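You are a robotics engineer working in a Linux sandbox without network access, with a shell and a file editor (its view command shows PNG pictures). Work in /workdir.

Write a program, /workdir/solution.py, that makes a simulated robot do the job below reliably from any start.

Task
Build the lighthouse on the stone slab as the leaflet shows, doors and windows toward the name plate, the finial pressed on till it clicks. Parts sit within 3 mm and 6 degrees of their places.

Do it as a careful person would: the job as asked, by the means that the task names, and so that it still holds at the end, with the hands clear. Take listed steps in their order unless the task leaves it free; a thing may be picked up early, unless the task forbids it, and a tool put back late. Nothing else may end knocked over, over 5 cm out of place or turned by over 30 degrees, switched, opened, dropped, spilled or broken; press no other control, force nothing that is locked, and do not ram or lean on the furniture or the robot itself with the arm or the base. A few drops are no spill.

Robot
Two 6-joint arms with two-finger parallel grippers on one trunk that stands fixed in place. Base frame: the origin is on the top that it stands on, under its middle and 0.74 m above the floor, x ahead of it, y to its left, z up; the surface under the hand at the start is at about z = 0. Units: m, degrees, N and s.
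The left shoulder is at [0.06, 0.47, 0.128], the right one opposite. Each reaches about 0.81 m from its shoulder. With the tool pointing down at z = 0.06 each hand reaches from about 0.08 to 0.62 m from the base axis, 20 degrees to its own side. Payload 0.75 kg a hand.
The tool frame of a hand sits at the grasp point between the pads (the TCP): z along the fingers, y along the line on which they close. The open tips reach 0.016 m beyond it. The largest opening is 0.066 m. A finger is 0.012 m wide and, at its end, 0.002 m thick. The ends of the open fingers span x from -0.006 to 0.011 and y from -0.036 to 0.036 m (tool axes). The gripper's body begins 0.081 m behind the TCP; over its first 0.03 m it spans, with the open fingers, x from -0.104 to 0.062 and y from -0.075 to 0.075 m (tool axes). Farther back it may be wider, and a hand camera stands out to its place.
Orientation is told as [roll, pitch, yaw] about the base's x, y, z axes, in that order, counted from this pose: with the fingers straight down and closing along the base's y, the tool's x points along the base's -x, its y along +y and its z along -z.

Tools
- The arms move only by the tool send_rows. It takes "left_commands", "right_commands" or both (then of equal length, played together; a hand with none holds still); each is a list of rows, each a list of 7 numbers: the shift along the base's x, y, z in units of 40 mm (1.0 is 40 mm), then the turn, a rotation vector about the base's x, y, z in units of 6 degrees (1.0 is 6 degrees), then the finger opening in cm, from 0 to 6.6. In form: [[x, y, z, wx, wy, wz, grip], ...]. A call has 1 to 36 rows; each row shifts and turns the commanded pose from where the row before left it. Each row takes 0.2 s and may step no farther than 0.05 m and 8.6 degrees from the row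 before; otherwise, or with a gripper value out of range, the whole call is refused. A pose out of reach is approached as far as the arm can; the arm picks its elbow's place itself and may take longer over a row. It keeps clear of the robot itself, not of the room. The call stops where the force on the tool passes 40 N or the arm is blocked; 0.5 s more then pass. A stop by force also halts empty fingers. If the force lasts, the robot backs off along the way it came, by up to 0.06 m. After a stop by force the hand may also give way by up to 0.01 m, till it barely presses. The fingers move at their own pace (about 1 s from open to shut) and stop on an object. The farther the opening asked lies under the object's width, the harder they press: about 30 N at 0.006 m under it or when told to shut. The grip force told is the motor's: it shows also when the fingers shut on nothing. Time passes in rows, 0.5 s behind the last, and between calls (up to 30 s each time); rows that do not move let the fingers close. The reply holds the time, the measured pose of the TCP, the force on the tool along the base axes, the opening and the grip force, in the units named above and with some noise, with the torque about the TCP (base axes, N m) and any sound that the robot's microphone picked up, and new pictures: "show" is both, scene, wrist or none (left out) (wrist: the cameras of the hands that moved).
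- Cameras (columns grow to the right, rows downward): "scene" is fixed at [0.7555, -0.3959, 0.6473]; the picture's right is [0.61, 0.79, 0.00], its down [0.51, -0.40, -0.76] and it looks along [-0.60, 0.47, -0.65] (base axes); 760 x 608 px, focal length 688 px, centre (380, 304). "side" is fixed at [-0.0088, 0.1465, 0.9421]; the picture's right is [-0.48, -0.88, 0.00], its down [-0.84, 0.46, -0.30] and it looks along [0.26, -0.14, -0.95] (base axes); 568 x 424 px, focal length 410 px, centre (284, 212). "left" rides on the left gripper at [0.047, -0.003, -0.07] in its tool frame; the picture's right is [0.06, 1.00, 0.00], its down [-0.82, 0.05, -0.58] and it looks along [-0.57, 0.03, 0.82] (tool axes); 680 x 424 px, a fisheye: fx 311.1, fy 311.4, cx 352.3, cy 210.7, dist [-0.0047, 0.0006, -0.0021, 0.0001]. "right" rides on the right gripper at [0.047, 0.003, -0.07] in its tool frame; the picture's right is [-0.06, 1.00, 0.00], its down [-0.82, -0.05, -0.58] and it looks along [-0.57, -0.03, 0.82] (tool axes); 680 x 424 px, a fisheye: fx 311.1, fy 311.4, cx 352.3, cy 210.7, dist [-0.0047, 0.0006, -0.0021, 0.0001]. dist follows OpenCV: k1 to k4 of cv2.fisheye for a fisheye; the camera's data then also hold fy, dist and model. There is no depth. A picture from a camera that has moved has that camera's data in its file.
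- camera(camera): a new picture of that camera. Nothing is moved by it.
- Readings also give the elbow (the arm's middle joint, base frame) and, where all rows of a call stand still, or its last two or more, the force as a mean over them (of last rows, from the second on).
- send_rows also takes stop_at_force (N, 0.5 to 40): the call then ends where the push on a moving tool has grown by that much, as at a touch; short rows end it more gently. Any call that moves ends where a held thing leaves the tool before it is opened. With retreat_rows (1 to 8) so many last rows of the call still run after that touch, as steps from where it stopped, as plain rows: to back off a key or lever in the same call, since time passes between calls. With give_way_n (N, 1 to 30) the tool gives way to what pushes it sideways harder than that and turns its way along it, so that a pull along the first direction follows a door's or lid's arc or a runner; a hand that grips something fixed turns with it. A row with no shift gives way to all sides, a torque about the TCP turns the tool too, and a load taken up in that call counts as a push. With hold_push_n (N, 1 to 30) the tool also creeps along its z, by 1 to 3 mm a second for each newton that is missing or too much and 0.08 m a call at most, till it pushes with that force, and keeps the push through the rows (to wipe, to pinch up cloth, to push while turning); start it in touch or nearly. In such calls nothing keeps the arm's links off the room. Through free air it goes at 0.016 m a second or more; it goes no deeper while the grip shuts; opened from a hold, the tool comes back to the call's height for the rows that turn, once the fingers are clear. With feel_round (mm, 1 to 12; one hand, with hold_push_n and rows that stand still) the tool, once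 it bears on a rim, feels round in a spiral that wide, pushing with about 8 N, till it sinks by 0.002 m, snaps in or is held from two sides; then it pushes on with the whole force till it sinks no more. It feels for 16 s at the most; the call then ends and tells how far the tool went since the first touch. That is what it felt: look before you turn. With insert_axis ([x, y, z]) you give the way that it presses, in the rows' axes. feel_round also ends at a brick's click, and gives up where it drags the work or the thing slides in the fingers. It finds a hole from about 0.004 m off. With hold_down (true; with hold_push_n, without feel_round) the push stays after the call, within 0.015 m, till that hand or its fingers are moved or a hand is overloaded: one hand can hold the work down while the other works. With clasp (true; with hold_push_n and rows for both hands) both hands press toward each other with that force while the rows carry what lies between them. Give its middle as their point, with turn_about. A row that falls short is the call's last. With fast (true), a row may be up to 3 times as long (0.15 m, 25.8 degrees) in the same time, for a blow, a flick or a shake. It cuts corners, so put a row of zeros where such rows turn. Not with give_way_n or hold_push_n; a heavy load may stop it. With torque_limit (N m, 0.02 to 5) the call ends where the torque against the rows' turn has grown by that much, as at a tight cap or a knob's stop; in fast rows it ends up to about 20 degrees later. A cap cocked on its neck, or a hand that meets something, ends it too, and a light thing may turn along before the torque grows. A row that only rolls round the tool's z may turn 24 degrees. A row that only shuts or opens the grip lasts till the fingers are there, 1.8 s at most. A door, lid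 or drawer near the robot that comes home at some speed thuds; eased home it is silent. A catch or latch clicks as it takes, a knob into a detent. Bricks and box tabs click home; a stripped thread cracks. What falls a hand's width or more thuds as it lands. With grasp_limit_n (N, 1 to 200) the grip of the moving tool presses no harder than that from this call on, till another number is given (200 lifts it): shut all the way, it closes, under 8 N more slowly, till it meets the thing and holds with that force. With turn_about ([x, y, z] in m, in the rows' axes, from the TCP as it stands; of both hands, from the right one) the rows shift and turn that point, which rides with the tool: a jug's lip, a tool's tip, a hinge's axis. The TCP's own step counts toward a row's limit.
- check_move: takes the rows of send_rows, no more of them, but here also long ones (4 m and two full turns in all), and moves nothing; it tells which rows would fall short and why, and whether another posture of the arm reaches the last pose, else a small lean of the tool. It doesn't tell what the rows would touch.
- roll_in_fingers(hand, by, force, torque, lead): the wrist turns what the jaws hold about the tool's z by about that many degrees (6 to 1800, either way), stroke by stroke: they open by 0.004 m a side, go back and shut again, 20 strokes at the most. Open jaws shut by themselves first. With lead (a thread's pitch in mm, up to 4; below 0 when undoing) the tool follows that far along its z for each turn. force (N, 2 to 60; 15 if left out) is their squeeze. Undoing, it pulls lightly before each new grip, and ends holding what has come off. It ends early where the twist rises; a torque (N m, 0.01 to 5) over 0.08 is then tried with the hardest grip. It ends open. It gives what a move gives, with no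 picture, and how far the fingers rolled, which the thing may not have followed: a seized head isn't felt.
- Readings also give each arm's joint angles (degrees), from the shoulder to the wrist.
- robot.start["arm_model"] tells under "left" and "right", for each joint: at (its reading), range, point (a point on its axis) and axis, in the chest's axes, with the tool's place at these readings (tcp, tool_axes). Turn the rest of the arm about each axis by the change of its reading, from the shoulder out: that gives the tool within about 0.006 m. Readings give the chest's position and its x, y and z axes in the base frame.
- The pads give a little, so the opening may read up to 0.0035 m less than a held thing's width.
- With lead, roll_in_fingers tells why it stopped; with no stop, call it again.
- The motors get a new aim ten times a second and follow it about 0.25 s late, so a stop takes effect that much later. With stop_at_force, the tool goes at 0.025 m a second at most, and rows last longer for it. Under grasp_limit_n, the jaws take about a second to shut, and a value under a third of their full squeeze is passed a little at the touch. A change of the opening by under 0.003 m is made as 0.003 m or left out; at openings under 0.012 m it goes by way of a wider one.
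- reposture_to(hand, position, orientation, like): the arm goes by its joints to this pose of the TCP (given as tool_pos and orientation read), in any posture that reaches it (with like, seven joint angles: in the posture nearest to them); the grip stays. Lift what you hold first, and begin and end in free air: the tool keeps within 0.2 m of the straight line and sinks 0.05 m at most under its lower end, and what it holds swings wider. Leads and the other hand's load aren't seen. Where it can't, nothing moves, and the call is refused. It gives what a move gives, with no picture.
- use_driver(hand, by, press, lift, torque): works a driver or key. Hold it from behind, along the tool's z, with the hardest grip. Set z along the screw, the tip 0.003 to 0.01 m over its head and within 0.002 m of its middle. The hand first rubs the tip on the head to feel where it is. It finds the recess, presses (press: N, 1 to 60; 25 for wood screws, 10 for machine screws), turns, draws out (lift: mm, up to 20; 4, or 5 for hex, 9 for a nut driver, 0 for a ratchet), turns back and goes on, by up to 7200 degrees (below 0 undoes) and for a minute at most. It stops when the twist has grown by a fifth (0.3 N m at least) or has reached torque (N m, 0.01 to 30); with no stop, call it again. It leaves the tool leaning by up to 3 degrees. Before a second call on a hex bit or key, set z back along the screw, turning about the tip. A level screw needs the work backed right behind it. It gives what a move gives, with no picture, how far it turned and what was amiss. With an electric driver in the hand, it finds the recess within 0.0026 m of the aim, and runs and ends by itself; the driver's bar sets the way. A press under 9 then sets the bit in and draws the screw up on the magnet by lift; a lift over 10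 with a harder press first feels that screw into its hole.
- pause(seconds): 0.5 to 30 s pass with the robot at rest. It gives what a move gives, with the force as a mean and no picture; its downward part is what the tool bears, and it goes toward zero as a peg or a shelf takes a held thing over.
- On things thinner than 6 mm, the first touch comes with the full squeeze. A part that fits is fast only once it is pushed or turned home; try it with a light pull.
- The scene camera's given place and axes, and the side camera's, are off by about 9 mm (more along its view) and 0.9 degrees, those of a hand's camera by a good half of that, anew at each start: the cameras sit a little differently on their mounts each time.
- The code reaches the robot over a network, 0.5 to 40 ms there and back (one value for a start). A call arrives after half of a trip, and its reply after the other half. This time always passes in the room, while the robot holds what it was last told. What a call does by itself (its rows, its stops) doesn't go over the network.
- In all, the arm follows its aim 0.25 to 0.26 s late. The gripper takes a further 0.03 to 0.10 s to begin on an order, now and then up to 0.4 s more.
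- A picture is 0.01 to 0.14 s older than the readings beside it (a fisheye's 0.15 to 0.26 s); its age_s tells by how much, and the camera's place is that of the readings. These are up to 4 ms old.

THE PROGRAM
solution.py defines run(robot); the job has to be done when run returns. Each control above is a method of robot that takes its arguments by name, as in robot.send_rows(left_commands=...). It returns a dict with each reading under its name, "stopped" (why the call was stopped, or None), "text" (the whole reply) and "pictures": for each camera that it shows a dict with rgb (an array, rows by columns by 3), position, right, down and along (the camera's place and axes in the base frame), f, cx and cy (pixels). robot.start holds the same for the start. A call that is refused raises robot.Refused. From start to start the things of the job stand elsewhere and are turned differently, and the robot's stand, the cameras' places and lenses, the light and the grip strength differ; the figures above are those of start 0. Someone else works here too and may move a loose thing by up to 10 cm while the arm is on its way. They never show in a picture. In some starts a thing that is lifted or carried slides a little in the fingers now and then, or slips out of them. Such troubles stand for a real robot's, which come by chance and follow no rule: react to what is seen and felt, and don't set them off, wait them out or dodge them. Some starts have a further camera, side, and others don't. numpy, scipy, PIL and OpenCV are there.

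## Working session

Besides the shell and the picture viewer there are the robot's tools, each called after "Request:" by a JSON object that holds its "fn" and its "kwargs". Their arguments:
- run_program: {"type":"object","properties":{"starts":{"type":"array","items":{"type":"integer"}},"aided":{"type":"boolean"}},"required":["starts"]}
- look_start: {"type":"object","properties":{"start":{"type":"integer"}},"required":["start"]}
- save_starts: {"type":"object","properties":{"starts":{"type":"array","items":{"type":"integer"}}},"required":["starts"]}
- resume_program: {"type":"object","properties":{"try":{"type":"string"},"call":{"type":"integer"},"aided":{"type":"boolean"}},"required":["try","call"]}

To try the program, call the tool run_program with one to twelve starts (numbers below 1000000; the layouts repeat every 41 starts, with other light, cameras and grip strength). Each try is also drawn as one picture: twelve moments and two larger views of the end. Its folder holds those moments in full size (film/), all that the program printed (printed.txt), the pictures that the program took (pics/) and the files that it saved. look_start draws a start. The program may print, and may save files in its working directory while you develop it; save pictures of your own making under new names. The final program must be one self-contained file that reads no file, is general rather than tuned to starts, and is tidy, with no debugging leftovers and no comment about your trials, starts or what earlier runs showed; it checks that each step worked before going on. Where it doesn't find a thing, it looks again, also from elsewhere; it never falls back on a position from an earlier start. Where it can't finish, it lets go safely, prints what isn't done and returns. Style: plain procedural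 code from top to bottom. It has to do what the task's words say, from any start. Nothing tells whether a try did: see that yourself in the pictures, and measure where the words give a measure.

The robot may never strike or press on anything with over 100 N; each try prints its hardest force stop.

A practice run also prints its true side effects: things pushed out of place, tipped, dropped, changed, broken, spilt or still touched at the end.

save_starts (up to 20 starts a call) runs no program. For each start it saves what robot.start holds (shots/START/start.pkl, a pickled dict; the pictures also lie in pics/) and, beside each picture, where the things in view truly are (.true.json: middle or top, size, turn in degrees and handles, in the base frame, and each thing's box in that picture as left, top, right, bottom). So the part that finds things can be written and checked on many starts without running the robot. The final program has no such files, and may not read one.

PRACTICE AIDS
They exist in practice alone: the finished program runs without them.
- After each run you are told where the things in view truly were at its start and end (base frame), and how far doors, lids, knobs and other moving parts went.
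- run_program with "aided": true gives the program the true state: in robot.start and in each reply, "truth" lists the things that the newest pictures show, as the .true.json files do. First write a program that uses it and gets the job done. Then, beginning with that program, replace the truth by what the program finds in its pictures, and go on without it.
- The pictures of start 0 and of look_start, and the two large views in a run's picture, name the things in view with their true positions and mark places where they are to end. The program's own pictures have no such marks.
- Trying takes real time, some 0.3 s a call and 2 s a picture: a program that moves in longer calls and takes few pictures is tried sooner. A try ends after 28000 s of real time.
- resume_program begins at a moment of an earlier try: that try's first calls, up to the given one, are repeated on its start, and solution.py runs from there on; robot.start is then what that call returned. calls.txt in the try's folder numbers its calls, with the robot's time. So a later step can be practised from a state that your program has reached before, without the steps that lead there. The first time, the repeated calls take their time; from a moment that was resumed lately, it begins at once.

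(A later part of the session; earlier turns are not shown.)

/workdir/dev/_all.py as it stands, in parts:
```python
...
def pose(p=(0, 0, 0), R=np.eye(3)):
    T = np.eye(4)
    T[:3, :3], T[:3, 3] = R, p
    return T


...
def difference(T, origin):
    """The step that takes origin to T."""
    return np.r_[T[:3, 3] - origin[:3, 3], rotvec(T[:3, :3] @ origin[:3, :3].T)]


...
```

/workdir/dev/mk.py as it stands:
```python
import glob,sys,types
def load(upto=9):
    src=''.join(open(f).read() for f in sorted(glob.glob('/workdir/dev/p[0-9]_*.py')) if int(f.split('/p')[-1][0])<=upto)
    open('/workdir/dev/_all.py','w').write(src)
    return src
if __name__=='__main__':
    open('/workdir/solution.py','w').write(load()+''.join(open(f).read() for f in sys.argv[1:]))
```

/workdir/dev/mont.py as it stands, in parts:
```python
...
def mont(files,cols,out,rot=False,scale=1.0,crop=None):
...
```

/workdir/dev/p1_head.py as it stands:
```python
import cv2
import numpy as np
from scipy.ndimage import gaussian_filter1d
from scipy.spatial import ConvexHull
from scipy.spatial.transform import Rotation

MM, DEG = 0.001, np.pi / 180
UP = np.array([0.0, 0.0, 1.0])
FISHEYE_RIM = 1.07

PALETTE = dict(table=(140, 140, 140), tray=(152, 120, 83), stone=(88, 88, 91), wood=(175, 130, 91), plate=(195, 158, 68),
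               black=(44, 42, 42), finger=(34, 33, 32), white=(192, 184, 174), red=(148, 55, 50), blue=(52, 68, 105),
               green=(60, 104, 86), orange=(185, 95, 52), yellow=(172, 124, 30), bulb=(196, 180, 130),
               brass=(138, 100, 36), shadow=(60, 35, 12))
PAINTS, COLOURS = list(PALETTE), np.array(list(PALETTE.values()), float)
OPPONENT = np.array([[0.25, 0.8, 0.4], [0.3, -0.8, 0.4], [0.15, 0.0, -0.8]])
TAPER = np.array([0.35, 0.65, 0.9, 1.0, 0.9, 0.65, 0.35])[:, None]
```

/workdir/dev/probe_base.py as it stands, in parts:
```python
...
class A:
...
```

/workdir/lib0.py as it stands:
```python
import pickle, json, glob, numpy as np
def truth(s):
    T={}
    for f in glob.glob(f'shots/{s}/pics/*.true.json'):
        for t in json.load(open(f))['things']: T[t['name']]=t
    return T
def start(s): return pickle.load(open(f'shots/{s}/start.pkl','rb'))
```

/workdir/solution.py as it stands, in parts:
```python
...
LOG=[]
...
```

View /workdir/v/a.jpg

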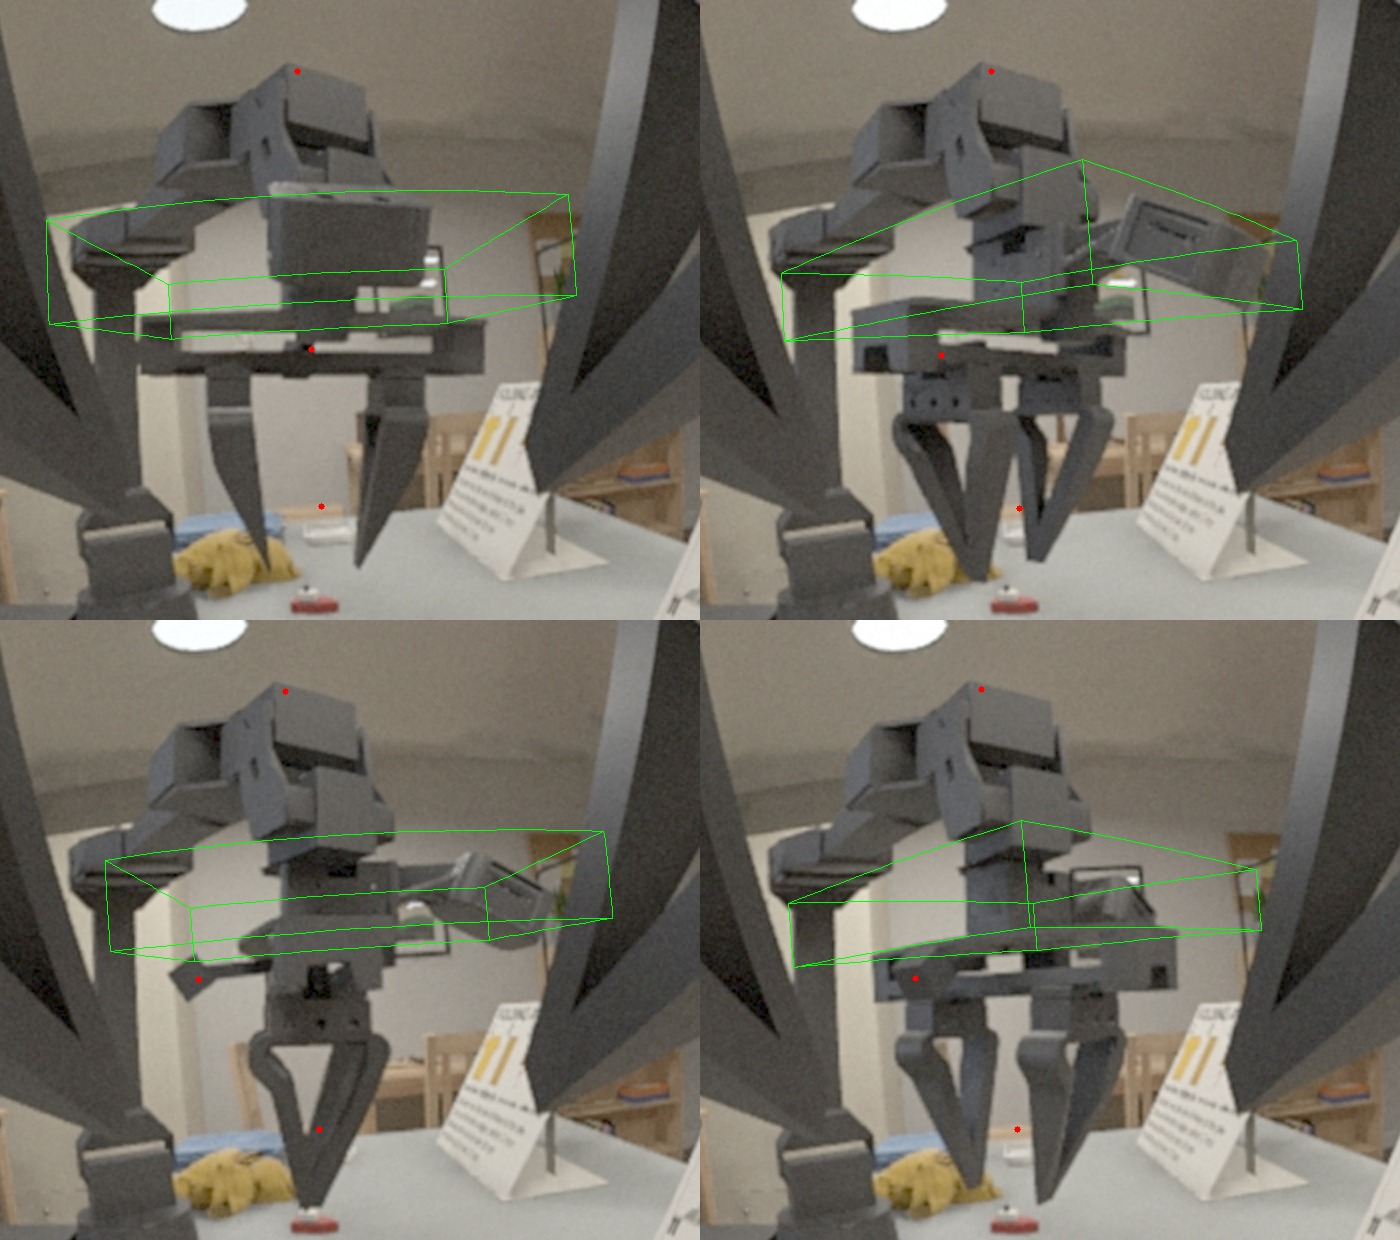

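```bash
cd /workdir; export OMP_NUM_THREADS=1; cat > dev/p5_arm.py <<'E'


# ---------------------------------------------------------------- the arms' geometry

def about(axis, angle):
    c, s = np.cos(angle), np.sin(angle)
    return np.array({"y": [[c, 0, s], [0, 1, 0], [-s, 0, c]], "z": [[c, -s, 0], [s, c, 0], [0, 0, 1]]}[axis])


def tool_axes(azimuth, tilt):
    """Fingers that close level and lean from straight down toward azimuth, with the camera under them."""
    return about("z", azimuth) @ about("y", np.pi - tilt)


def read_tool(reply, side):
    turn = Rotation.from_euler("xyz", reply[side + "_orientation"], degrees=True).as_matrix()
    return pose(reply[side + "_tool_pos"], turn @ tool_axes(0, 0))


def make_arm(start, side):
    """An arm's links and limits from the robot's model of it, and its state at the start."""
    model = start["arm_model"][side]
    shoulder, elbow, wrist = np.array(model["point"])[[1, 3, 5]]
    upper = elbow - shoulder
    limits = np.radians(np.array(model["range"])[[0, 1, 3, 4, 5, 6]])
    crook = np.arctan2(np.hypot(*upper[:2]) * np.sign(upper[:2] @ (wrist - shoulder)[:2]), upper[2]) - model["at"][1] * DEG
    limits[1:3] += [[crook], [-crook]]
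    arm = dict(side=side, shoulder=shoulder + start["chest position"], limits=limits,
               links=np.linalg.norm([upper, wrist - elbow, model["tcp"] - wrist], axis=1),
               tool=read_tool(start, side), width=start[side + "_grip_width"], opening=WIDEST)
    arm.update(q=joints_for(arm, arm["tool"]), command=arm["tool"])
    return arm


def chain(arm, q):
    """The tool's pose for joint angles q, and each joint's place and axis."""
    R, p, places, axes = np.eye(3), arm["shoulder"], [], []
    for axis, angle, length in zip("zyyzyz", q, (0, arm["links"][0], 0, arm["links"][1], 0, arm["links"][2])):
        places.append(p), axes.append(R[:, "xyz".index(axis)])
        R = R @ about(axis, angle)
        p = p + length * R[:, 2]
    return pose(p, R), np.array(places), np.array(axes)


def tool_at(arm, q):
    return chain(arm, q)[0]


def jacobian(arm, q):
    T, places, axes = chain(arm, q)
    return np.c_[np.cross(axes, T[:3, 3] - places), axes].T


def joints_for(arm, T):
    """Joint angles (elbow up, wrist bent down) for a pose of the tool; out of reach, the elbow comes out straight."""
    upper, fore, hand = arm["links"]
    x, y, z = T[:3, 3] - hand * T[:3, 2] - arm["shoulder"]
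    elbow = np.arccos(np.clip((x * x + y * y + z * z - upper ** 2 - fore ** 2) / (2 * upper * fore), -1, 1))
    lift = np.arctan2(np.hypot(x, y), z) - np.arctan2(fore * np.sin(elbow), upper + fore * np.cos(elbow))
    R = (about("z", np.arctan2(y, x)) @ about("y", lift + elbow)).T @ T[:3, :3]
    return np.array([np.arctan2(y, x), lift, elbow, np.arctan2(R[1, 2], R[0, 2]), np.arccos(np.clip(R[2, 2], -1, 1)),
                     np.arctan2(R[2, 1], -R[2, 0])])
E
cat >> dev/p1_head.py <<'E'
WIDEST = 0.066
E
cat > dev/x_servo.py <<'E'


import pickle
def rows_to(arm, T, g=6.6):
    d=difference(T,arm['command']); n=int(max(1,np.ceil(np.linalg.norm(d[:3])/.03),np.ceil(np.linalg.norm(d[3:])/DEG/7)))
    arm['command']=T
    return [[*map(float,d[:3]/n/.04),*map(float,d[3:]/n/DEG/6),g]]*n
def run(robot):
    arms={s:make_arm(robot.start,s) for s in('left','right')}; LOG=[]
    for s,a in arms.items(): print(s,a['q']/DEG,robot.start[s+'_joint angles'],a['links'],a['limits']/DEG)
    def go(Q,still=0,tag=''):
        R={s:rows_to(a,tool_at(a,Q[s])) for s,a in arms.items()}; n=max(map(len,R.values()))+still
        r=robot.send_rows(**{s+'_commands':v+[[0,0,0,0,0,0,6.6]]*(n-len(v)) for s,v in R.items()},show='none')
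        LOG.append(dict(tag=tag,t=r['t'],**{s:dict(qc=Q[s].copy(),q=joints_for(a,read_tool(r,s)),F=np.r_[r[s+'_contact_force'],r[s+'_wrist_torque']],j=r[s+'_joint angles']) for s,a in arms.items()}))
    Q0=dict(left=joints_for(arms['left'],pose((.3,.2,.1),tool_axes(-60*DEG,25*DEG))),right=joints_for(arms['right'],pose((.3,0,.25),tool_axes(60*DEG,45*DEG))))
    go(Q0); amp=np.array([1,1.6,1.3,1,1,1])*DEG
    for rep in range(2):
        for k in np.r_[np.arange(0,1,.05),np.arange(1,-1,-.05),np.arange(-1,0,.05)]:
            go({s:q+k*amp for s,q in Q0.items()},still=2*rep,tag=f'ramp{rep}')
    for k in (1,-1):
        go({s:q+2*k*amp for s,q in Q0.items()},tag='step')
        for i in range(6): go({s:q+2*k*amp for s,q in Q0.items()},still=2*i,tag='still')
    rng=np.random.default_rng(0)
    for i in range(60):
        k=rng.uniform(-1.2,1.2,6); go({s:q+k*amp for s,q in Q0.items()},tag='rand')
    pickle.dump((LOG,arms),open('log.pkl','wb'))
E
python3 dev/mk.py dev/x_servo.py; python3 -c "
exec(open('solution.py').read())
from lib0 import *
for s in (0,12):
  st=start(s)
  for h in('left','right'):
    a=make_arm(st,h);print(a['q']/DEG,st[h+'_joint angles'],a['links'],a['shoulder'],difference(tool_at(a,a['q']),a['tool']).round(6))
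print(a['limits']/DEG)
"
```

```text
[-4.22576246e+01  2.45441224e+01  6.32085988e+01  5.09306027e-02
  9.32359080e+01 -4.20509122e+01] [42.3, 13.3, 0.0, 74.4, -0.1, 93.3, 42.0] [0.30587628 0.30003176 0.19973257] [0.06   0.47   0.1279] [ 0. -0.  0. -0. -0.  0.]
[ 5.30726410e+01  3.44971514e+01  4.32191600e+01 -4.65783911e-03
  1.03283667e+02  5.28674215e+01] [53.1, 23.3, 0.0, 54.4, 0.0, 103.3, 52.8] [0.3058607  0.29998485 0.19972929] [ 0.06   -0.47    0.1279] [ 0. -0. -0. -0.  0. -0.]
[-3.14392928e+01  1.94131573e+01  7.00416329e+01 -7.44455689e-02
  9.14365286e+01 -3.13377876e+01] [31.4, 8.3, 0.0, 81.2, 0.1, 91.5, 31.3] [0.30594421 0.29997578 0.19972894] [0.06  0.47  0.128] [-0.  0. -0. -0. -0. -0.]
[ 5.42681101e+01  3.92981907e+01  4.04528120e+01 -6.58828173e-02
  1.01190163e+02  5.40523646e+01] [54.3, 28.1, 0.0, 51.8, 0.0, 101.2, 54.1] [0.30590471 0.29997337 0.19982773] [ 0.06  -0.47   0.128] [-0. -0.  0. -0.  0. -0.]
[[-175.          175.        ]
 [ -92.78325984   81.21674016]
 [  -9.21674016  166.78325984]
 [-175.          175.        ]
 [-105.          126.        ]
 [-175.          175.        ]]
```

Request:
{"fn": "run_program", "kwargs": {"starts": [1,5], "aided": true}}

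```text
start 1: the program ran to its end; ended at 222 s after 235 calls; force stops 0; side effects: none; picture: runs/008_start1/film.png
truly, at the start (base frame, m): stone slab middle [0.313, 0.057, 0.023], turned -83.0 degrees; door drum middle [0.372, 0.335, 0.027], turned -88.0 degrees; wide red drum middle [0.27, 0.237, 0.027], turned -88.0 degrees; window drum middle [0.267, 0.332, 0.027], turned -88.0 degrees; narrow red drum middle [0.375, 0.24, 0.027], turned -88.0 degrees; black gallery middle [0.38, -0.124, 0.017], turned -93.0 degrees; yellow lamp middle [0.385, -0.187, 0.019], turned -93.0 degrees; clear lantern middle [0.377, -0.242, 0.023], turned -93.0 degrees; green dome middle [0.313, -0.118, 0.022], turned -93.0 degrees; white cottage middle [0.25, -0.125, 0.021], turned -93.0 degrees; red roof middle [0.245, -0.219, 0.021], turned -93.0 degrees; orange life ring middle [0.312, -0.238, 0.01], turned -93.0 degrees; brass finial middle [0.32, -0.178, 0.016], turned -93.0 degrees; lantern tray middle [0.315, -0.178, 0.008], turned -93.0 degrees; tower tray middle [0.323, 0.284, 0.008], turned -88.0 degrees; lighthouse leaflet middle [0.588, 0.121, 0.133], turned -81.0 degrees
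truly, at the end (base frame, m): stone slab middle [0.313, 0.057, 0.023], turned -83.0 degrees; door drum middle [0.372, 0.335, 0.027], turned -88.0 degrees; wide red drum middle [0.27, 0.237, 0.027], turned -88.0 degrees; window drum middle [0.267, 0.332, 0.027], turned -88.0 degrees; narrow red drum middle [0.375, 0.24, 0.027], turned -88.0 degrees; black gallery middle [0.38, -0.124, 0.017], turned -93.0 degrees; yellow lamp middle [0.385, -0.187, 0.019], turned -93.0 degrees; clear lantern middle [0.377, -0.242, 0.023], turned -93.0 degrees; green dome middle [0.313, -0.118, 0.022], turned -93.0 degrees; white cottage middle [0.25, -0.125, 0.021], turned -93.0 degrees; red roof middle [0.245, -0.219, 0.021], turned -93.0 degrees; orange life ring middle [0.312, -0.238, 0.01], turned -93.0 degrees; brass finial middle [0.32, -0.178, 0.016], turned -93.0 degrees; tower tray middle [0.323, 0.284, 0.008], turned -88.0 degrees; lantern tray middle [0.315, -0.178, 0.008], turned -93.0 degrees; lighthouse leaflet middle [0.588, 0.121, 0.133], turned -81.0 degrees
left [-4.22954582e+01  2.45265032e+01  6.32351313e+01  5.20044445e-02
  9.32269390e+01 -4.19887026e+01] [42.3, 13.2, 0.0, 74.5, 0.0, 93.2, 41.9] [0.3058824  0.29995781 0.19972766] [[-175.          175.        ]
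 [ -92.76660299   81.23339701]
 [  -9.23339701  166.76660299]
 [-175.          175.        ]
 [-105.          126.        ]
 [-175.          175.        ]]
right [5.11063172e+01 2.24291119e+01 6.61804325e+01 2.26340321e-02
 9.23121227e+01 5.08033832e+01] [51.1, 11.3, 0.0, 77.3, 0.0, 92.4, 50.8] [0.30585868 0.29999875 0.19972669] [[-175.          175.        ]
 [ -92.76147148   81.23852852]
 [  -9.23852852  166.76147148]
 [-175.          175.        ]
 [-105.          126.        ]
 [-175.          175.        ]]

start 5: the program ran to its end; ended at 228 s after 235 calls; force stops 0; side effects: none; picture: runs/008_start5/film.png
truly, at the start (base frame, m): stone slab middle [0.289, 0.059, 0.023], turned 176.0 degrees; door drum middle [0.357, 0.341, 0.027], turned -97.0 degrees; wide red drum middle [0.241, 0.26, 0.027], turned -97.0 degrees; window drum middle [0.253, 0.354, 0.027], turned -97.0 degrees; narrow red drum middle [0.345, 0.247, 0.027], turned -97.0 degrees; black gallery middle [0.381, -0.126, 0.017], turned -88.0 degrees; yellow lamp middle [0.391, -0.189, 0.019], turned -88.0 degrees; clear lantern middle [0.388, -0.244, 0.023], turned -88.0 degrees; green dome middle [0.314, -0.126, 0.022], turned -88.0 degrees; white cottage middle [0.251, -0.138, 0.021], turned -88.0 degrees; red roof middle [0.254, -0.233, 0.021], turned -88.0 degrees; orange life ring middle [0.323, -0.246, 0.01], turned -88.0 degrees; brass finial middle [0.326, -0.186, 0.016], turned -88.0 degrees; lantern tray middle [0.321, -0.186, 0.008], turned -88.0 degrees; lighthouse leaflet middle [0.593, 0.074, 0.133], turned -88.0 degrees; tower tray middle [0.301, 0.297, 0.008], turned -97.0 degrees
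truly, at the end (base frame, m): stone slab middle [0.289, 0.059, 0.023], turned 176.0 degrees; door drum middle [0.357, 0.341, 0.027], turned -97.0 degrees; wide red drum middle [0.241, 0.26, 0.027], turned -97.0 degrees; window drum middle [0.253, 0.354, 0.027], turned -97.0 degrees; narrow red drum middle [0.345, 0.247, 0.027], turned -97.0 degrees; black gallery middle [0.381, -0.126, 0.017], turned -88.0 degrees; yellow lamp middle [0.391, -0.189, 0.019], turned -88.0 degrees; clear lantern middle [0.388, -0.244, 0.023], turned -88.0 degrees; green dome middle [0.314, -0.126, 0.022], turned -88.0 degrees; white cottage middle [0.251, -0.138, 0.021], turned -88.0 degrees; red roof middle [0.254, -0.233, 0.021], turned -88.0 degrees; orange life ring middle [0.323, -0.246, 0.01], turned -88.0 degrees; brass finial middle [0.326, -0.186, 0.016], turned -88.0 degrees; tower tray middle [0.301, 0.297, 0.008], turned -97.0 degrees; lantern tray middle [0.321, -0.186, 0.008], turned -88.0 degrees; lighthouse leaflet middle [0.593, 0.074, 0.133], turned -88.0 degrees
left [-5.27523237e+01  3.27365195e+01  4.47643967e+01  1.22056081e-02
  1.03499001e+02 -5.24453892e+01] [52.7, 21.4, 0.0, 56.1, 0.0, 103.4, 52.4] [0.30585281 0.29998743 0.19972796] [[-175.          175.        ]
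 [ -92.77217736   81.22782264]
 [  -9.22782264  166.77217736]
 [-175.          175.        ]
 [-105.          126.        ]
 [-175.          175.        ]]
right [4.20495456e+01 2.35804634e+01 6.43481894e+01 1.22861197e-02
 9.31342760e+01 4.18452165e+01] [42.0, 12.4, 0.0, 75.5, 0.0, 93.1, 41.8] [0.30589719 0.29998368 0.19973149] [[-175.          175.        ]
 [ -92.78402029   81.21597971]
 [  -9.21597971  166.78402029]
 [-175.          175.        ]
 [-105.          126.        ]
 [-175.          175.        ]]
```

```bash
cd /workdir; export OMP_NUM_THREADS=1; cat > dev/plot.py <<'E'
import cv2, numpy as np
COL=[(255,0,0),(0,0,255),(0,150,0),(200,0,200),(0,150,200),(0,0,0)]
def plot(series,w=400,h=260,title='',line=True):
    im=np.full((h,w,3),255,np.uint8); A=np.vstack([np.c_[x,y] for x,y in series]); lo,hi=A.min(0),A.max(0)+1e-9
    for (x,y),c in zip(series,COL*3):
        P=((np.c_[x,y]-lo)/(hi-lo)*(w-20,-(h-30))+(10,h-10)).astype(np.int32)
        if line: cv2.polylines(im,[P],False,c,1)
        for p in P: cv2.circle(im,tuple(p.tolist()),1,c,-1)
    cv2.putText(im,f'{title} x {lo[0]:.2f}..{hi[0]:.2f} y {lo[1]:.2f}..{hi[1]:.2f}',(3,13),0,.42,(0,0,0),1); cv2.rectangle(im,(0,0),(w-1,h-1),(150,150,150))
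    return im
E
cat > dev/t_servo.py <<'E'
import sys; sys.path.insert(0,'dev')
from _all import *; import pickle; from plot import plot; from mont import mont
np.set_printoptions(precision=2,suppress=True,linewidth=200)
ims=[]
for run in('008_start1','008_start5'):
  L,arms=pickle.load(open(f'runs/{run}/log.pkl','rb'))
  for s in('left','right'):
    for j in range(5):
        ims.append(plot([(np.array([e[s]['qc'][j]-L[0][s]['qc'][j] for e in L if e['tag']==t])/DEG,np.array([e[s]['qc'][j]-e[s]['q'][j] for e in L if e['tag']==t])/DEG) for t in('ramp0','ramp1')],w=330,h=220,title=f'{s}{j}'))
    if run=='008_start1':
      for e in L:
        if e['tag'] in('step','still'): print(s,e['tag'],e['t'],(e[s]['qc']-e[s]['q'])/DEG)
mont(ims,5,'v/a.jpg')
E
python3 dev/t_servo.py
```

```text
left step 151.9 [-0.75  1.06  0.01  2.04 -0.78 -2.29]
left still 152.6 [-0.75  1.04  0.    2.05 -0.76 -2.3 ]
left still 153.7 [-0.75  1.04  0.    2.05 -0.76 -2.3 ]
left still 155.2 [-0.75  1.04  0.    2.05 -0.76 -2.3 ]
left still 157.2 [-0.75  1.04  0.    2.05 -0.76 -2.3 ]
left still 159.5 [-0.75  1.04  0.    2.05 -0.76 -2.3 ]
left still 162.2 [-0.75  1.04  0.    2.05 -0.76 -2.3 ]
left step 163.5 [-0.7  -0.33 -0.33  1.44 -1.36 -1.52]
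left still 164.2 [-0.68 -0.31 -0.32  1.49 -1.28 -1.55]
left still 165.3 [-0.68 -0.31 -0.32  1.49 -1.28 -1.55]
left still 166.9 [-0.68 -0.31 -0.32  1.49 -1.28 -1.55]
left still 168.8 [-0.68 -0.31 -0.32  1.49 -1.28 -1.55]
left still 171.1 [-0.68 -0.31 -0.32  1.49 -1.28 -1.55]
left still 173.8 [-0.68 -0.31 -0.32  1.49 -1.28 -1.55]
right step 151.9 [ 0.47  0.13  0.31 -1.35 -0.24  1.61]
right still 152.6 [ 0.54  0.01  0.34 -1.68 -0.42  1.8 ]
right still 153.7 [ 0.54  0.01  0.34 -1.68 -0.42  1.8 ]
right still 155.2 [ 0.54  0.01  0.34 -1.68 -0.42  1.8 ]
right still 157.2 [ 0.54  0.01  0.34 -1.68 -0.42  1.8 ]
right still 159.5 [ 0.54  0.01  0.34 -1.68 -0.42  1.8 ]
right still 162.2 [ 0.54  0.01  0.34 -1.68 -0.42  1.8 ]
right step 163.5 [ 0.27 -1.48  0.19 -2.19 -0.88  1.8 ]
right still 164.2 [ 0.27 -1.49  0.24 -2.02 -0.92  1.67]
right still 165.3 [ 0.27 -1.49  0.24 -2.02 -0.92  1.67]
right still 166.9 [ 0.27 -1.49  0.24 -2.02 -0.92  1.67]
right still 168.8 [ 0.27 -1.45  0.15 -2.01 -0.78  1.65]
right still 171.1 [ 0.27 -1.45  0.15 -2.01 -0.78  1.65]
right still 173.8 [ 0.27 -1.45  0.15 -2.01 -0.78  1.65]
```

View /workdir/v/a.jpg

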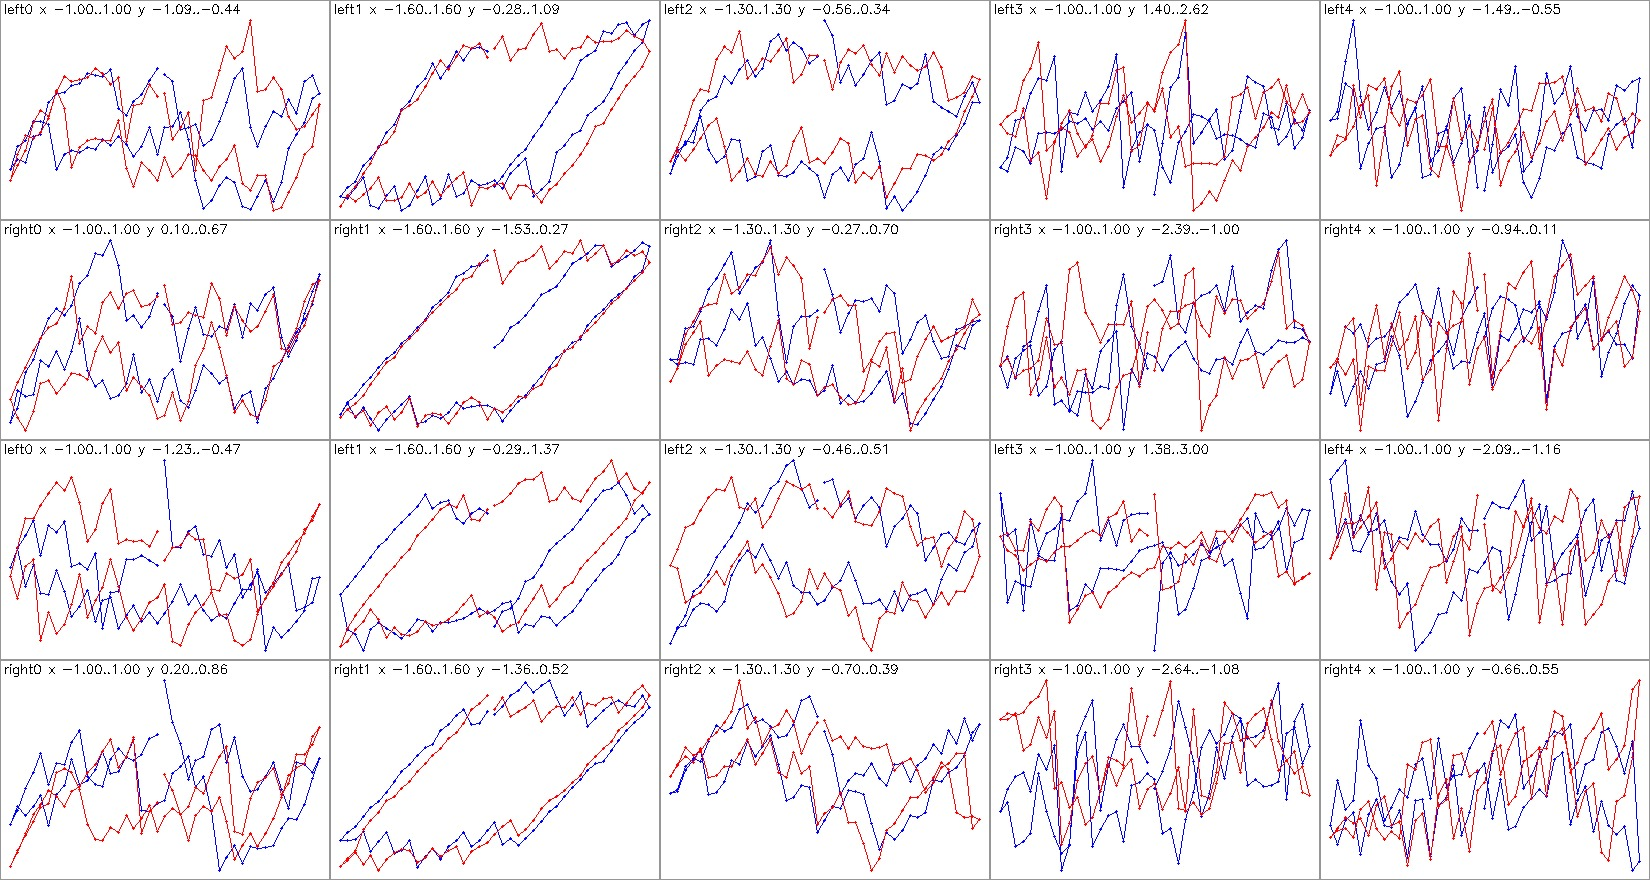

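```bash
cd /workdir; export OMP_NUM_THREADS=1; cat > dev/t_servo.py <<'E'
import sys; sys.path.insert(0,'dev')
from _all import *; import pickle; from plot import plot; from mont import mont
np.set_printoptions(precision=2,suppress=True,linewidth=200)
S=np.array([1e3]*3+[1/DEG]*3)
L,arms=pickle.load(open(f'runs/008_start1/log.pkl','rb'))
for s in('left','right'):
    a=arms[s]; E=[e for e in L if e['tag']=='ramp0'][20:56]
    for i,(e,f) in enumerate(zip(E[1:],E)):
        J=jacobian(a,e[s]['q'])
        print(s[0],'dq',(e[s]['q']-f[s]['q'])/DEG,'dx',difference(tool_at(a,e[s]['q']),tool_at(a,f[s]['q']))*S,'tau',J.T@e[s]['F']) if i>14 else 0
    print('cmd step',(e[s]['qc']-f[s]['qc'])/DEG,difference(tool_at(a,e[s]['qc']),tool_at(a,f[s]['qc']))*S)
    print('mean offset',np.mean([difference(tool_at(a,e[s]['qc']),tool_at(a,e[s]['q'])) for e in L if e['tag']=='ramp0'],0)*S)
E
python3 dev/t_servo.py; head -20 runs/008_start1/calls.txt | cut -c1-200
```

```text
l dq [-0.14 -0.35 -0.04  0.06 -0.28 -0.68] dx [ 0.5  -1.3   2.7  -0.52 -0.3   0.5 ] tau [ 0.11  0.51 -0.71  0.01 -0.47  0.02]
l dq [-0.19 -0.03  0.01  0.02  0.01 -0.29] dx [-0.9  -0.7   0.1  -0.05  0.08  0.06] tau [ 0.03  0.85  0.78  0.04  0.14 -0.01]
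l dq [-0.14 -0.02 -0.13  0.21 -0.01 -0.31] dx [ 0.2  -0.8   0.8  -0.04 -0.13  0.04] tau [ 0.27  1.19  0.69  0.11 -0.14 -0.01]
l dq [-0.    0.03 -0.03 -0.15  0.04  0.11] dx [-0.2  -0.3  -0.   -0.05  0.08 -0.04] tau [-0.43  1.34  1.26  0.05  0.27  0.07]
l dq [-0.05 -0.14  0.04 -0.29 -0.37  0.19] dx [ 0.3  -1.2   1.2  -0.43 -0.25  0.  ] tau [0.07 1.12 0.67 0.13 0.13 0.04]
l dq [ 0.04 -0.06 -0.17 -0.09  0.16  0.17] dx [ 0.4  -0.4   1.2  -0.09 -0.05 -0.1 ] tau [-0.13  1.19  1.18  0.08  0.18  0.03]
l dq [-0.14 -0.07 -0.1   0.19  0.   -0.48] dx [ 0.   -0.7   0.9  -0.09 -0.05  0.2 ] tau [ 0.18  1.44  1.16  0.09  0.08 -0.03]
l dq [ 0.01 -0.11 -0.1  -0.49 -0.41  0.49] dx [ 1.   -1.9   2.   -0.6  -0.35 -0.1 ] tau [ 0.2   0.97 -0.01  0.16 -0.23  0.05]
l dq [-0.01  0.01 -0.01  0.01 -0.   -0.02] dx [ 0.  -0.1 -0.  -0.  -0.  -0. ] tau [0.12 1.02 0.73 0.12 0.07 0.03]
l dq [-0.09 -0.06 -0.05 -0.    0.11 -0.19] dx [-0.5  -0.4   0.5  -0.05  0.08  0.06] tau [-0.15  1.41  1.03  0.03  0.06 -0.  ]
l dq [-0.08 -0.24 -0.07  0.09 -0.03 -0.17] dx [ 0.2  -0.6   1.9  -0.21 -0.23  0.04] tau [ 0.12  1.14  0.04  0.14 -0.33  0.07]
l dq [-0.02  0.09 -0.21 -0.1   0.15  0.05] dx [ 0.2  -0.8   0.5  -0.05  0.08 -0.04] tau [ 0.09  1.12  0.69  0.08 -0.01  0.01]
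l dq [-0.07 -0.04 -0.03 -0.   -0.03 -0.07] dx [-0.1  -0.5   0.5  -0.09 -0.05 -0.  ] tau [ 0.26  0.96  0.49  0.15 -0.13  0.02]
l dq [-0.01 -0.28  0.05 -0.12 -0.39 -0.02] dx [ 0.7  -0.8   2.   -0.47 -0.38  0.14] tau [-0.1   0.83  0.38  0.06  0.03  0.05]
l dq [-0.06  0.02 -0.05 -0.02  0.03  0.05] dx [-0.2 -0.4  0.1  0.   0.  -0.1] tau [-0.04  1.02  0.67  0.09  0.08  0.06]
l dq [-0.03  0.03 -0.26 -0.06  0.15 -0.1 ] dx [ 0.4  -1.    1.2  -0.13  0.03  0.06] tau [ 0.15  1.09  0.69  0.08 -0.04 -0.01]
l dq [-0.06 -0.05 -0.07  0.    0.01 -0.07] dx [ 0.   -0.5   0.7  -0.09 -0.05 -0.  ] tau [-0.23  1.1   0.8  -0.01  0.    0.01]
l dq [-0.03 -0.25  0.02 -0.03 -0.3  -0.12] dx [ 0.6  -0.7   1.9  -0.38 -0.33  0.14] tau [ 0.02  0.63 -0.02  0.02 -0.13  0.  ]
l dq [ 0.   -0.02 -0.04 -0.05 -0.04  0.04] dx [ 0.2  -0.3   0.4  -0.09 -0.05  0.  ] tau [-0.03  1.43  1.11  0.07  0.14  0.01]
l dq [-0.21  0.01 -0.13 -0.05  0.02 -0.16] dx [-0.6  -1.4   0.7  -0.13  0.03 -0.05] tau [-0.13  1.32  1.32  0.02  0.25 -0.04]
cmd step [-0.05 -0.08 -0.06 -0.05 -0.05 -0.05] [ 0.09 -0.65  1.01 -0.18 -0.09  0.03]
mean offset [ 1.97 -2.71 -0.34  0.22 -1.1   0.34]
r dq [ 0.02  0.02 -0.06 -0.18  0.05  0.15] dx [ 0.2   0.    0.2  -0.04 -0.06 -0.07] tau [-0.16  1.62  1.32 -0.01  0.34 -0.  ]
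r dq [ 0.   -0.02 -0.1  -0.01  0.02  0.  ] dx [ 0.1   0.2   0.9   0.09 -0.05  0.  ] tau [0.28 2.22 1.87 0.17 0.49 0.08]
r dq [-0.07  0.01 -0.03  0.01 -0.08 -0.14] dx [ 0.7  -0.    0.3   0.05 -0.11  0.03] tau [ 0.04  1.37  0.52 -0.02  0.01 -0.01]
r dq [-0.14  0.02 -0.26  0.06  0.24 -0.08] dx [ 1.2 -0.3  1.2  0.  -0.  -0.1] tau [-0.33  1.75  1.16 -0.05  0.19  0.01]
r dq [-0.02 -0.2   0.06 -0.15 -0.45  0.16] dx [ 0.7   0.3   2.5   0.52 -0.3  -0.1 ] tau [-0.15  1.59  0.06  0.03 -0.3   0.06]
r dq [ 0.02 -0.11 -0.04 -0.07  0.06 -0.01] dx [-0.1  -0.2   1.2   0.05 -0.11  0.03] tau [ 0.49  1.57  0.37  0.13 -0.2  -0.  ]
r dq [-0.11 -0.08 -0.14  0.18  0.11 -0.37] dx [ 0.6  -0.3   1.5   0.05 -0.11  0.13] tau [ 0.21  1.36  0.62  0.    0.03 -0.04]
r dq [-0.01 -0.07 -0.07 -0.16 -0.06  0.11] dx [ 0.5  -0.    1.3   0.14 -0.16 -0.07] tau [ 0.41  1.82  1.47  0.03  0.39 -0.05]
r dq [-0.17 -0.07 -0.04  0.39 -0.01 -0.57] dx [ 0.6  -0.3   0.9   0.09 -0.05  0.2 ] tau [ 0.25  1.85  1.2   0.05  0.28 -0.01]
r dq [ 0.04 -0.13 -0.14 -0.77 -0.2   0.75] dx [ 1.5   0.    2.8   0.33 -0.43 -0.41] tau [-0.12  0.89 -0.27  0.04 -0.33  0.06]
r dq [-0.01  0.01 -0.01  0.01  0.   -0.02] dx [ 0.1 -0.   0.   0.  -0.  -0. ] tau [-0.16  1.24  0.29  0.01 -0.13  0.04]
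r dq [-0.04 -0.02 -0.18  0.03  0.   -0.06] dx [ 0.5   0.3   1.6   0.17 -0.1   0.  ] tau [-0.1   1.41  0.43 -0.06 -0.11 -0.03]
r dq [-0.1  -0.1  -0.18  0.22  0.07 -0.32] dx [ 0.5  -0.1   2.1   0.17 -0.1   0.1 ] tau [ 0.39  1.92  1.48  0.08  0.35 -0.03]
r dq [-0.03 -0.03 -0.02 -0.15  0.06 -0.19] dx [ 0.5  -0.4   0.3  -0.14 -0.25  0.12] tau [ 0.48  1.53  0.45  0.14 -0.12  0.03]
r dq [-0.1  -0.06 -0.28  0.25  0.03 -0.27] dx [ 0.6   0.4   2.6   0.3  -0.08  0.07] tau [-0.19  2.61  1.75 -0.08  0.36 -0.04]
r dq [-0.2  -0.33  0.02 -0.09 -0.38 -0.01] dx [ 1.9  -0.8   3.9   0.58 -0.4  -0.17] tau [-0.04  0.45 -1.37  0.   -0.93  0.01]
r dq [ 0.05 -0.   -0.12 -0.55 -0.15  0.46] dx [ 1.    0.3   1.4   0.16 -0.33 -0.21] tau [ 0.13  0.74 -0.82  0.06 -0.75  0.04]
r dq [ 0.   -0.02  0.04  0.01  0.08 -0.  ] dx [-0.2  -0.3  -0.3  -0.09  0.05  0.  ] tau [-0.22  1.81  0.93 -0.02  0.03  0.01]
r dq [-0.1  -0.    0.02  0.23 -0.03 -0.32] dx [ 0.4 -0.2 -0.1  0.  -0.   0.1] tau [ 0.83  1.25 -0.01  0.19 -0.25 -0.03]
r dq [-0.01  0.02 -0.1   0.01  0.08 -0.02] dx [ 0.1  0.1  0.4 -0.   0.  -0. ] tau [ 0.26  2.    1.14  0.02  0.16 -0.05]
cmd step [-0.05 -0.08 -0.06 -0.05 -0.05 -0.05] [ 0.54 -0.18  1.38  0.13 -0.16 -0.01]
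mean offset [ 0.06 -1.09  6.12  0.59 -1.01 -0.56]
1 2.8 s send_rows
2 3.5 s send_rows
3 4.2 s send_rows
4 4.9 s send_rows
5 5.6 s send_rows
6 6.4 s send_rows
7 7.1 s send_rows
8 7.8 s send_rows
9 8.5 s send_rows
10 9.2 s send_rows
11 10.0 s send_rows
12 10.7 s send_rows
13 11.4 s send_rows
14 12.1 s send_rows
15 12.8 s send_rows
16 13.6 s send_rows
17 14.3 s send_rows
18 15.0 s send_rows
19 15.7 s send_rows
20 16.4 s send_rows
```

```bash
cd /workdir; export OMP_NUM_THREADS=1; cat > dev/x_servo.py <<'E'


import pickle
def rows_to(arm, T, g=6.6):
    d=difference(T,arm['command']); n=int(max(1,np.ceil(np.linalg.norm(d[:3])/.03),np.ceil(np.linalg.norm(d[3:])/DEG/7)))
    arm['command']=T
    return [[*map(float,d[:3]/n/.04),*map(float,d[3:]/n/DEG/6),g]]*n
def run(robot):
    arms={s:make_arm(robot.start,s) for s in('left','right')}; LOG=[]
    def go(Q,still=0,tag='',kick=0):
        R={s:(rows_to(a,Q[s]@pose(R=about('z',kick*DEG))) if kick else [])+rows_to(a,Q[s]) for s,a in arms.items()}; n=max(map(len,R.values()))+still
        r=robot.send_rows(**{s+'_commands':v+[[0,0,0,0,0,0,6.6]]*(n-len(v)) for s,v in R.items()},show='none')
        LOG.append(dict(tag=tag,t=r['t'],**{s:dict(C=Q[s].copy(),T=read_tool(r,s),F=np.r_[r[s+'_contact_force'],r[s+'_wrist_torque']],j=r[s+'_joint angles'],el=r[s+'_elbow']) for s,a in arms.items()}))
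    T0=dict(left=pose((.3,.2,.1),tool_axes(-60*DEG,25*DEG)),right=pose((.3,0,.25),tool_axes(60*DEG,45*DEG)))
    go(T0); amp=np.array([1,1.6,1.3,1,1,1])*DEG
    for k in range(40): go({s:T@pose(R=about('y',k*.1*DEG)) for s,T in T0.items()},tag='pitch')
    go(T0)
    for k in range(40): go({s:T@pose((0,k*.00015,0)) for s,T in T0.items()},tag='side')
    go(T0)
    for k in range(40): go({s:pose((0,0,-k*.0005))@T for s,T in T0.items()},tag='down')
    Q0={s:joints_for(arms[s],T) for s,T in T0.items()}
    for k in np.r_[np.arange(0,1,.05),np.arange(1,-1,-.05),np.arange(-1,0,.05)]:
        go({s:tool_at(arms[s],q+k*amp) for s,q in Q0.items()},kick=1.6,tag='kick')
    pickle.dump((LOG,arms),open('log.pkl','wb'))
E
python3 dev/mk.py dev/x_servo.py
```

```text
(no output)
```

Request:
{"fn": "run_program", "kwargs": {"starts": [1], "aided": true}}

```text
start 1: the program ran to its end; ended at 168 s after 203 calls; force stops 0; side effects: none; picture: runs/009_start1/film.png
truly, at the start (base frame, m): stone slab middle [0.313, 0.057, 0.023], turned -83.0 degrees; door drum middle [0.372, 0.335, 0.027], turned -88.0 degrees; wide red drum middle [0.27, 0.237, 0.027], turned -88.0 degrees; window drum middle [0.267, 0.332, 0.027], turned -88.0 degrees; narrow red drum middle [0.375, 0.24, 0.027], turned -88.0 degrees; black gallery middle [0.38, -0.124, 0.017], turned -93.0 degrees; yellow lamp middle [0.385, -0.187, 0.019], turned -93.0 degrees; clear lantern middle [0.377, -0.242, 0.023], turned -93.0 degrees; green dome middle [0.313, -0.118, 0.022], turned -93.0 degrees; white cottage middle [0.25, -0.125, 0.021], turned -93.0 degrees; red roof middle [0.245, -0.219, 0.021], turned -93.0 degrees; orange life ring middle [0.312, -0.238, 0.01], turned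 -93.0 degrees; brass finial middle [0.32, -0.178, 0.016], turned -93.0 degrees; lantern tray middle [0.315, -0.178, 0.008], turned -93.0 degrees; tower tray middle [0.323, 0.284, 0.008], turned -88.0 degrees; lighthouse leaflet middle [0.588, 0.121, 0.133], turned -81.0 degrees
truly, at the end (base frame, m): stone slab middle [0.313, 0.057, 0.023], turned -83.0 degrees; door drum middle [0.372, 0.335, 0.027], turned -88.0 degrees; wide red drum middle [0.27, 0.237, 0.027], turned -88.0 degrees; window drum middle [0.267, 0.332, 0.027], turned -88.0 degrees; narrow red drum middle [0.375, 0.24, 0.027], turned -88.0 degrees; black gallery middle [0.38, -0.124, 0.017], turned -93.0 degrees; yellow lamp middle [0.385, -0.187, 0.019], turned -93.0 degrees; clear lantern middle [0.377, -0.242, 0.023], turned -93.0 degrees; green dome middle [0.313, -0.118, 0.022], turned -93.0 degrees; white cottage middle [0.25, -0.125, 0.021], turned -93.0 degrees; red roof middle [0.245, -0.219, 0.021], turned -93.0 degrees; orange life ring middle [0.312, -0.238, 0.01], turned -93.0 degrees; brass finial middle [0.32, -0.178, 0.016], turned -93.0 degrees; tower tray middle [0.323, 0.284, 0.008], turned -88.0 degrees; lighthouse leaflet middle [0.588, 0.121, 0.133], turned -81.0 degrees; lantern tray middle [0.315, -0.178, 0.008], turned -93.0 degrees
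```

```bash
cd /workdir; export OMP_NUM_THREADS=1; cat > dev/t_servo.py <<'E'
import sys; sys.path.insert(0,'dev')
from _all import *; import pickle; from plot import plot; from mont import mont
np.set_printoptions(precision=2,suppress=True,linewidth=200)
S=np.array([1e3]*3+[1/DEG]*3)
L,arms=pickle.load(open(f'runs/009_start1/log.pkl','rb'));ims=[]
for s in('left','right'):
    a=arms[s]
    for tag in('pitch','side','down'):
        E=[e[s] for e in L if e['tag']==tag]; az=(-60 if s=='left' else 60)*DEG
        D=np.array([(difference(e['T'],e['C']).reshape(2,3)@about('z',az)).ravel()*S for e in E]); k=np.arange(len(D))
        ims+=[plot([(k,D[:,i]-D[0,i]) for i in range(3)],w=280,h=220,title=tag+' p')]+[plot([(k,D[:,i]-D[0,i]) for i in range(3,6)],w=280,h=220,title=tag+' r')]
for s in('left','right'):
    a=arms[s];E=[e[s] for e in L if e['tag']=='kick']; qc=np.array([joints_for(a,e['C']) for e in E]); q=np.array([joints_for(a,e['T']) for e in E])
    el=np.array([e['el'] for e in E])-a['shoulder']; q[:,0]=np.arctan2(el[:,1],el[:,0]); q[:,1]=np.arctan2(np.hypot(el[:,0],el[:,1]),el[:,2])
    ims+=[plot([((qc[:,j]-qc[0,j])/DEG,(qc-q)[:,j]/DEG)],w=280,h=220,title=f'{j}') for j in range(6)]
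mont(ims,6,'v/a.jpg')
E
python3 dev/t_servo.py
```

```text
(no output)
```

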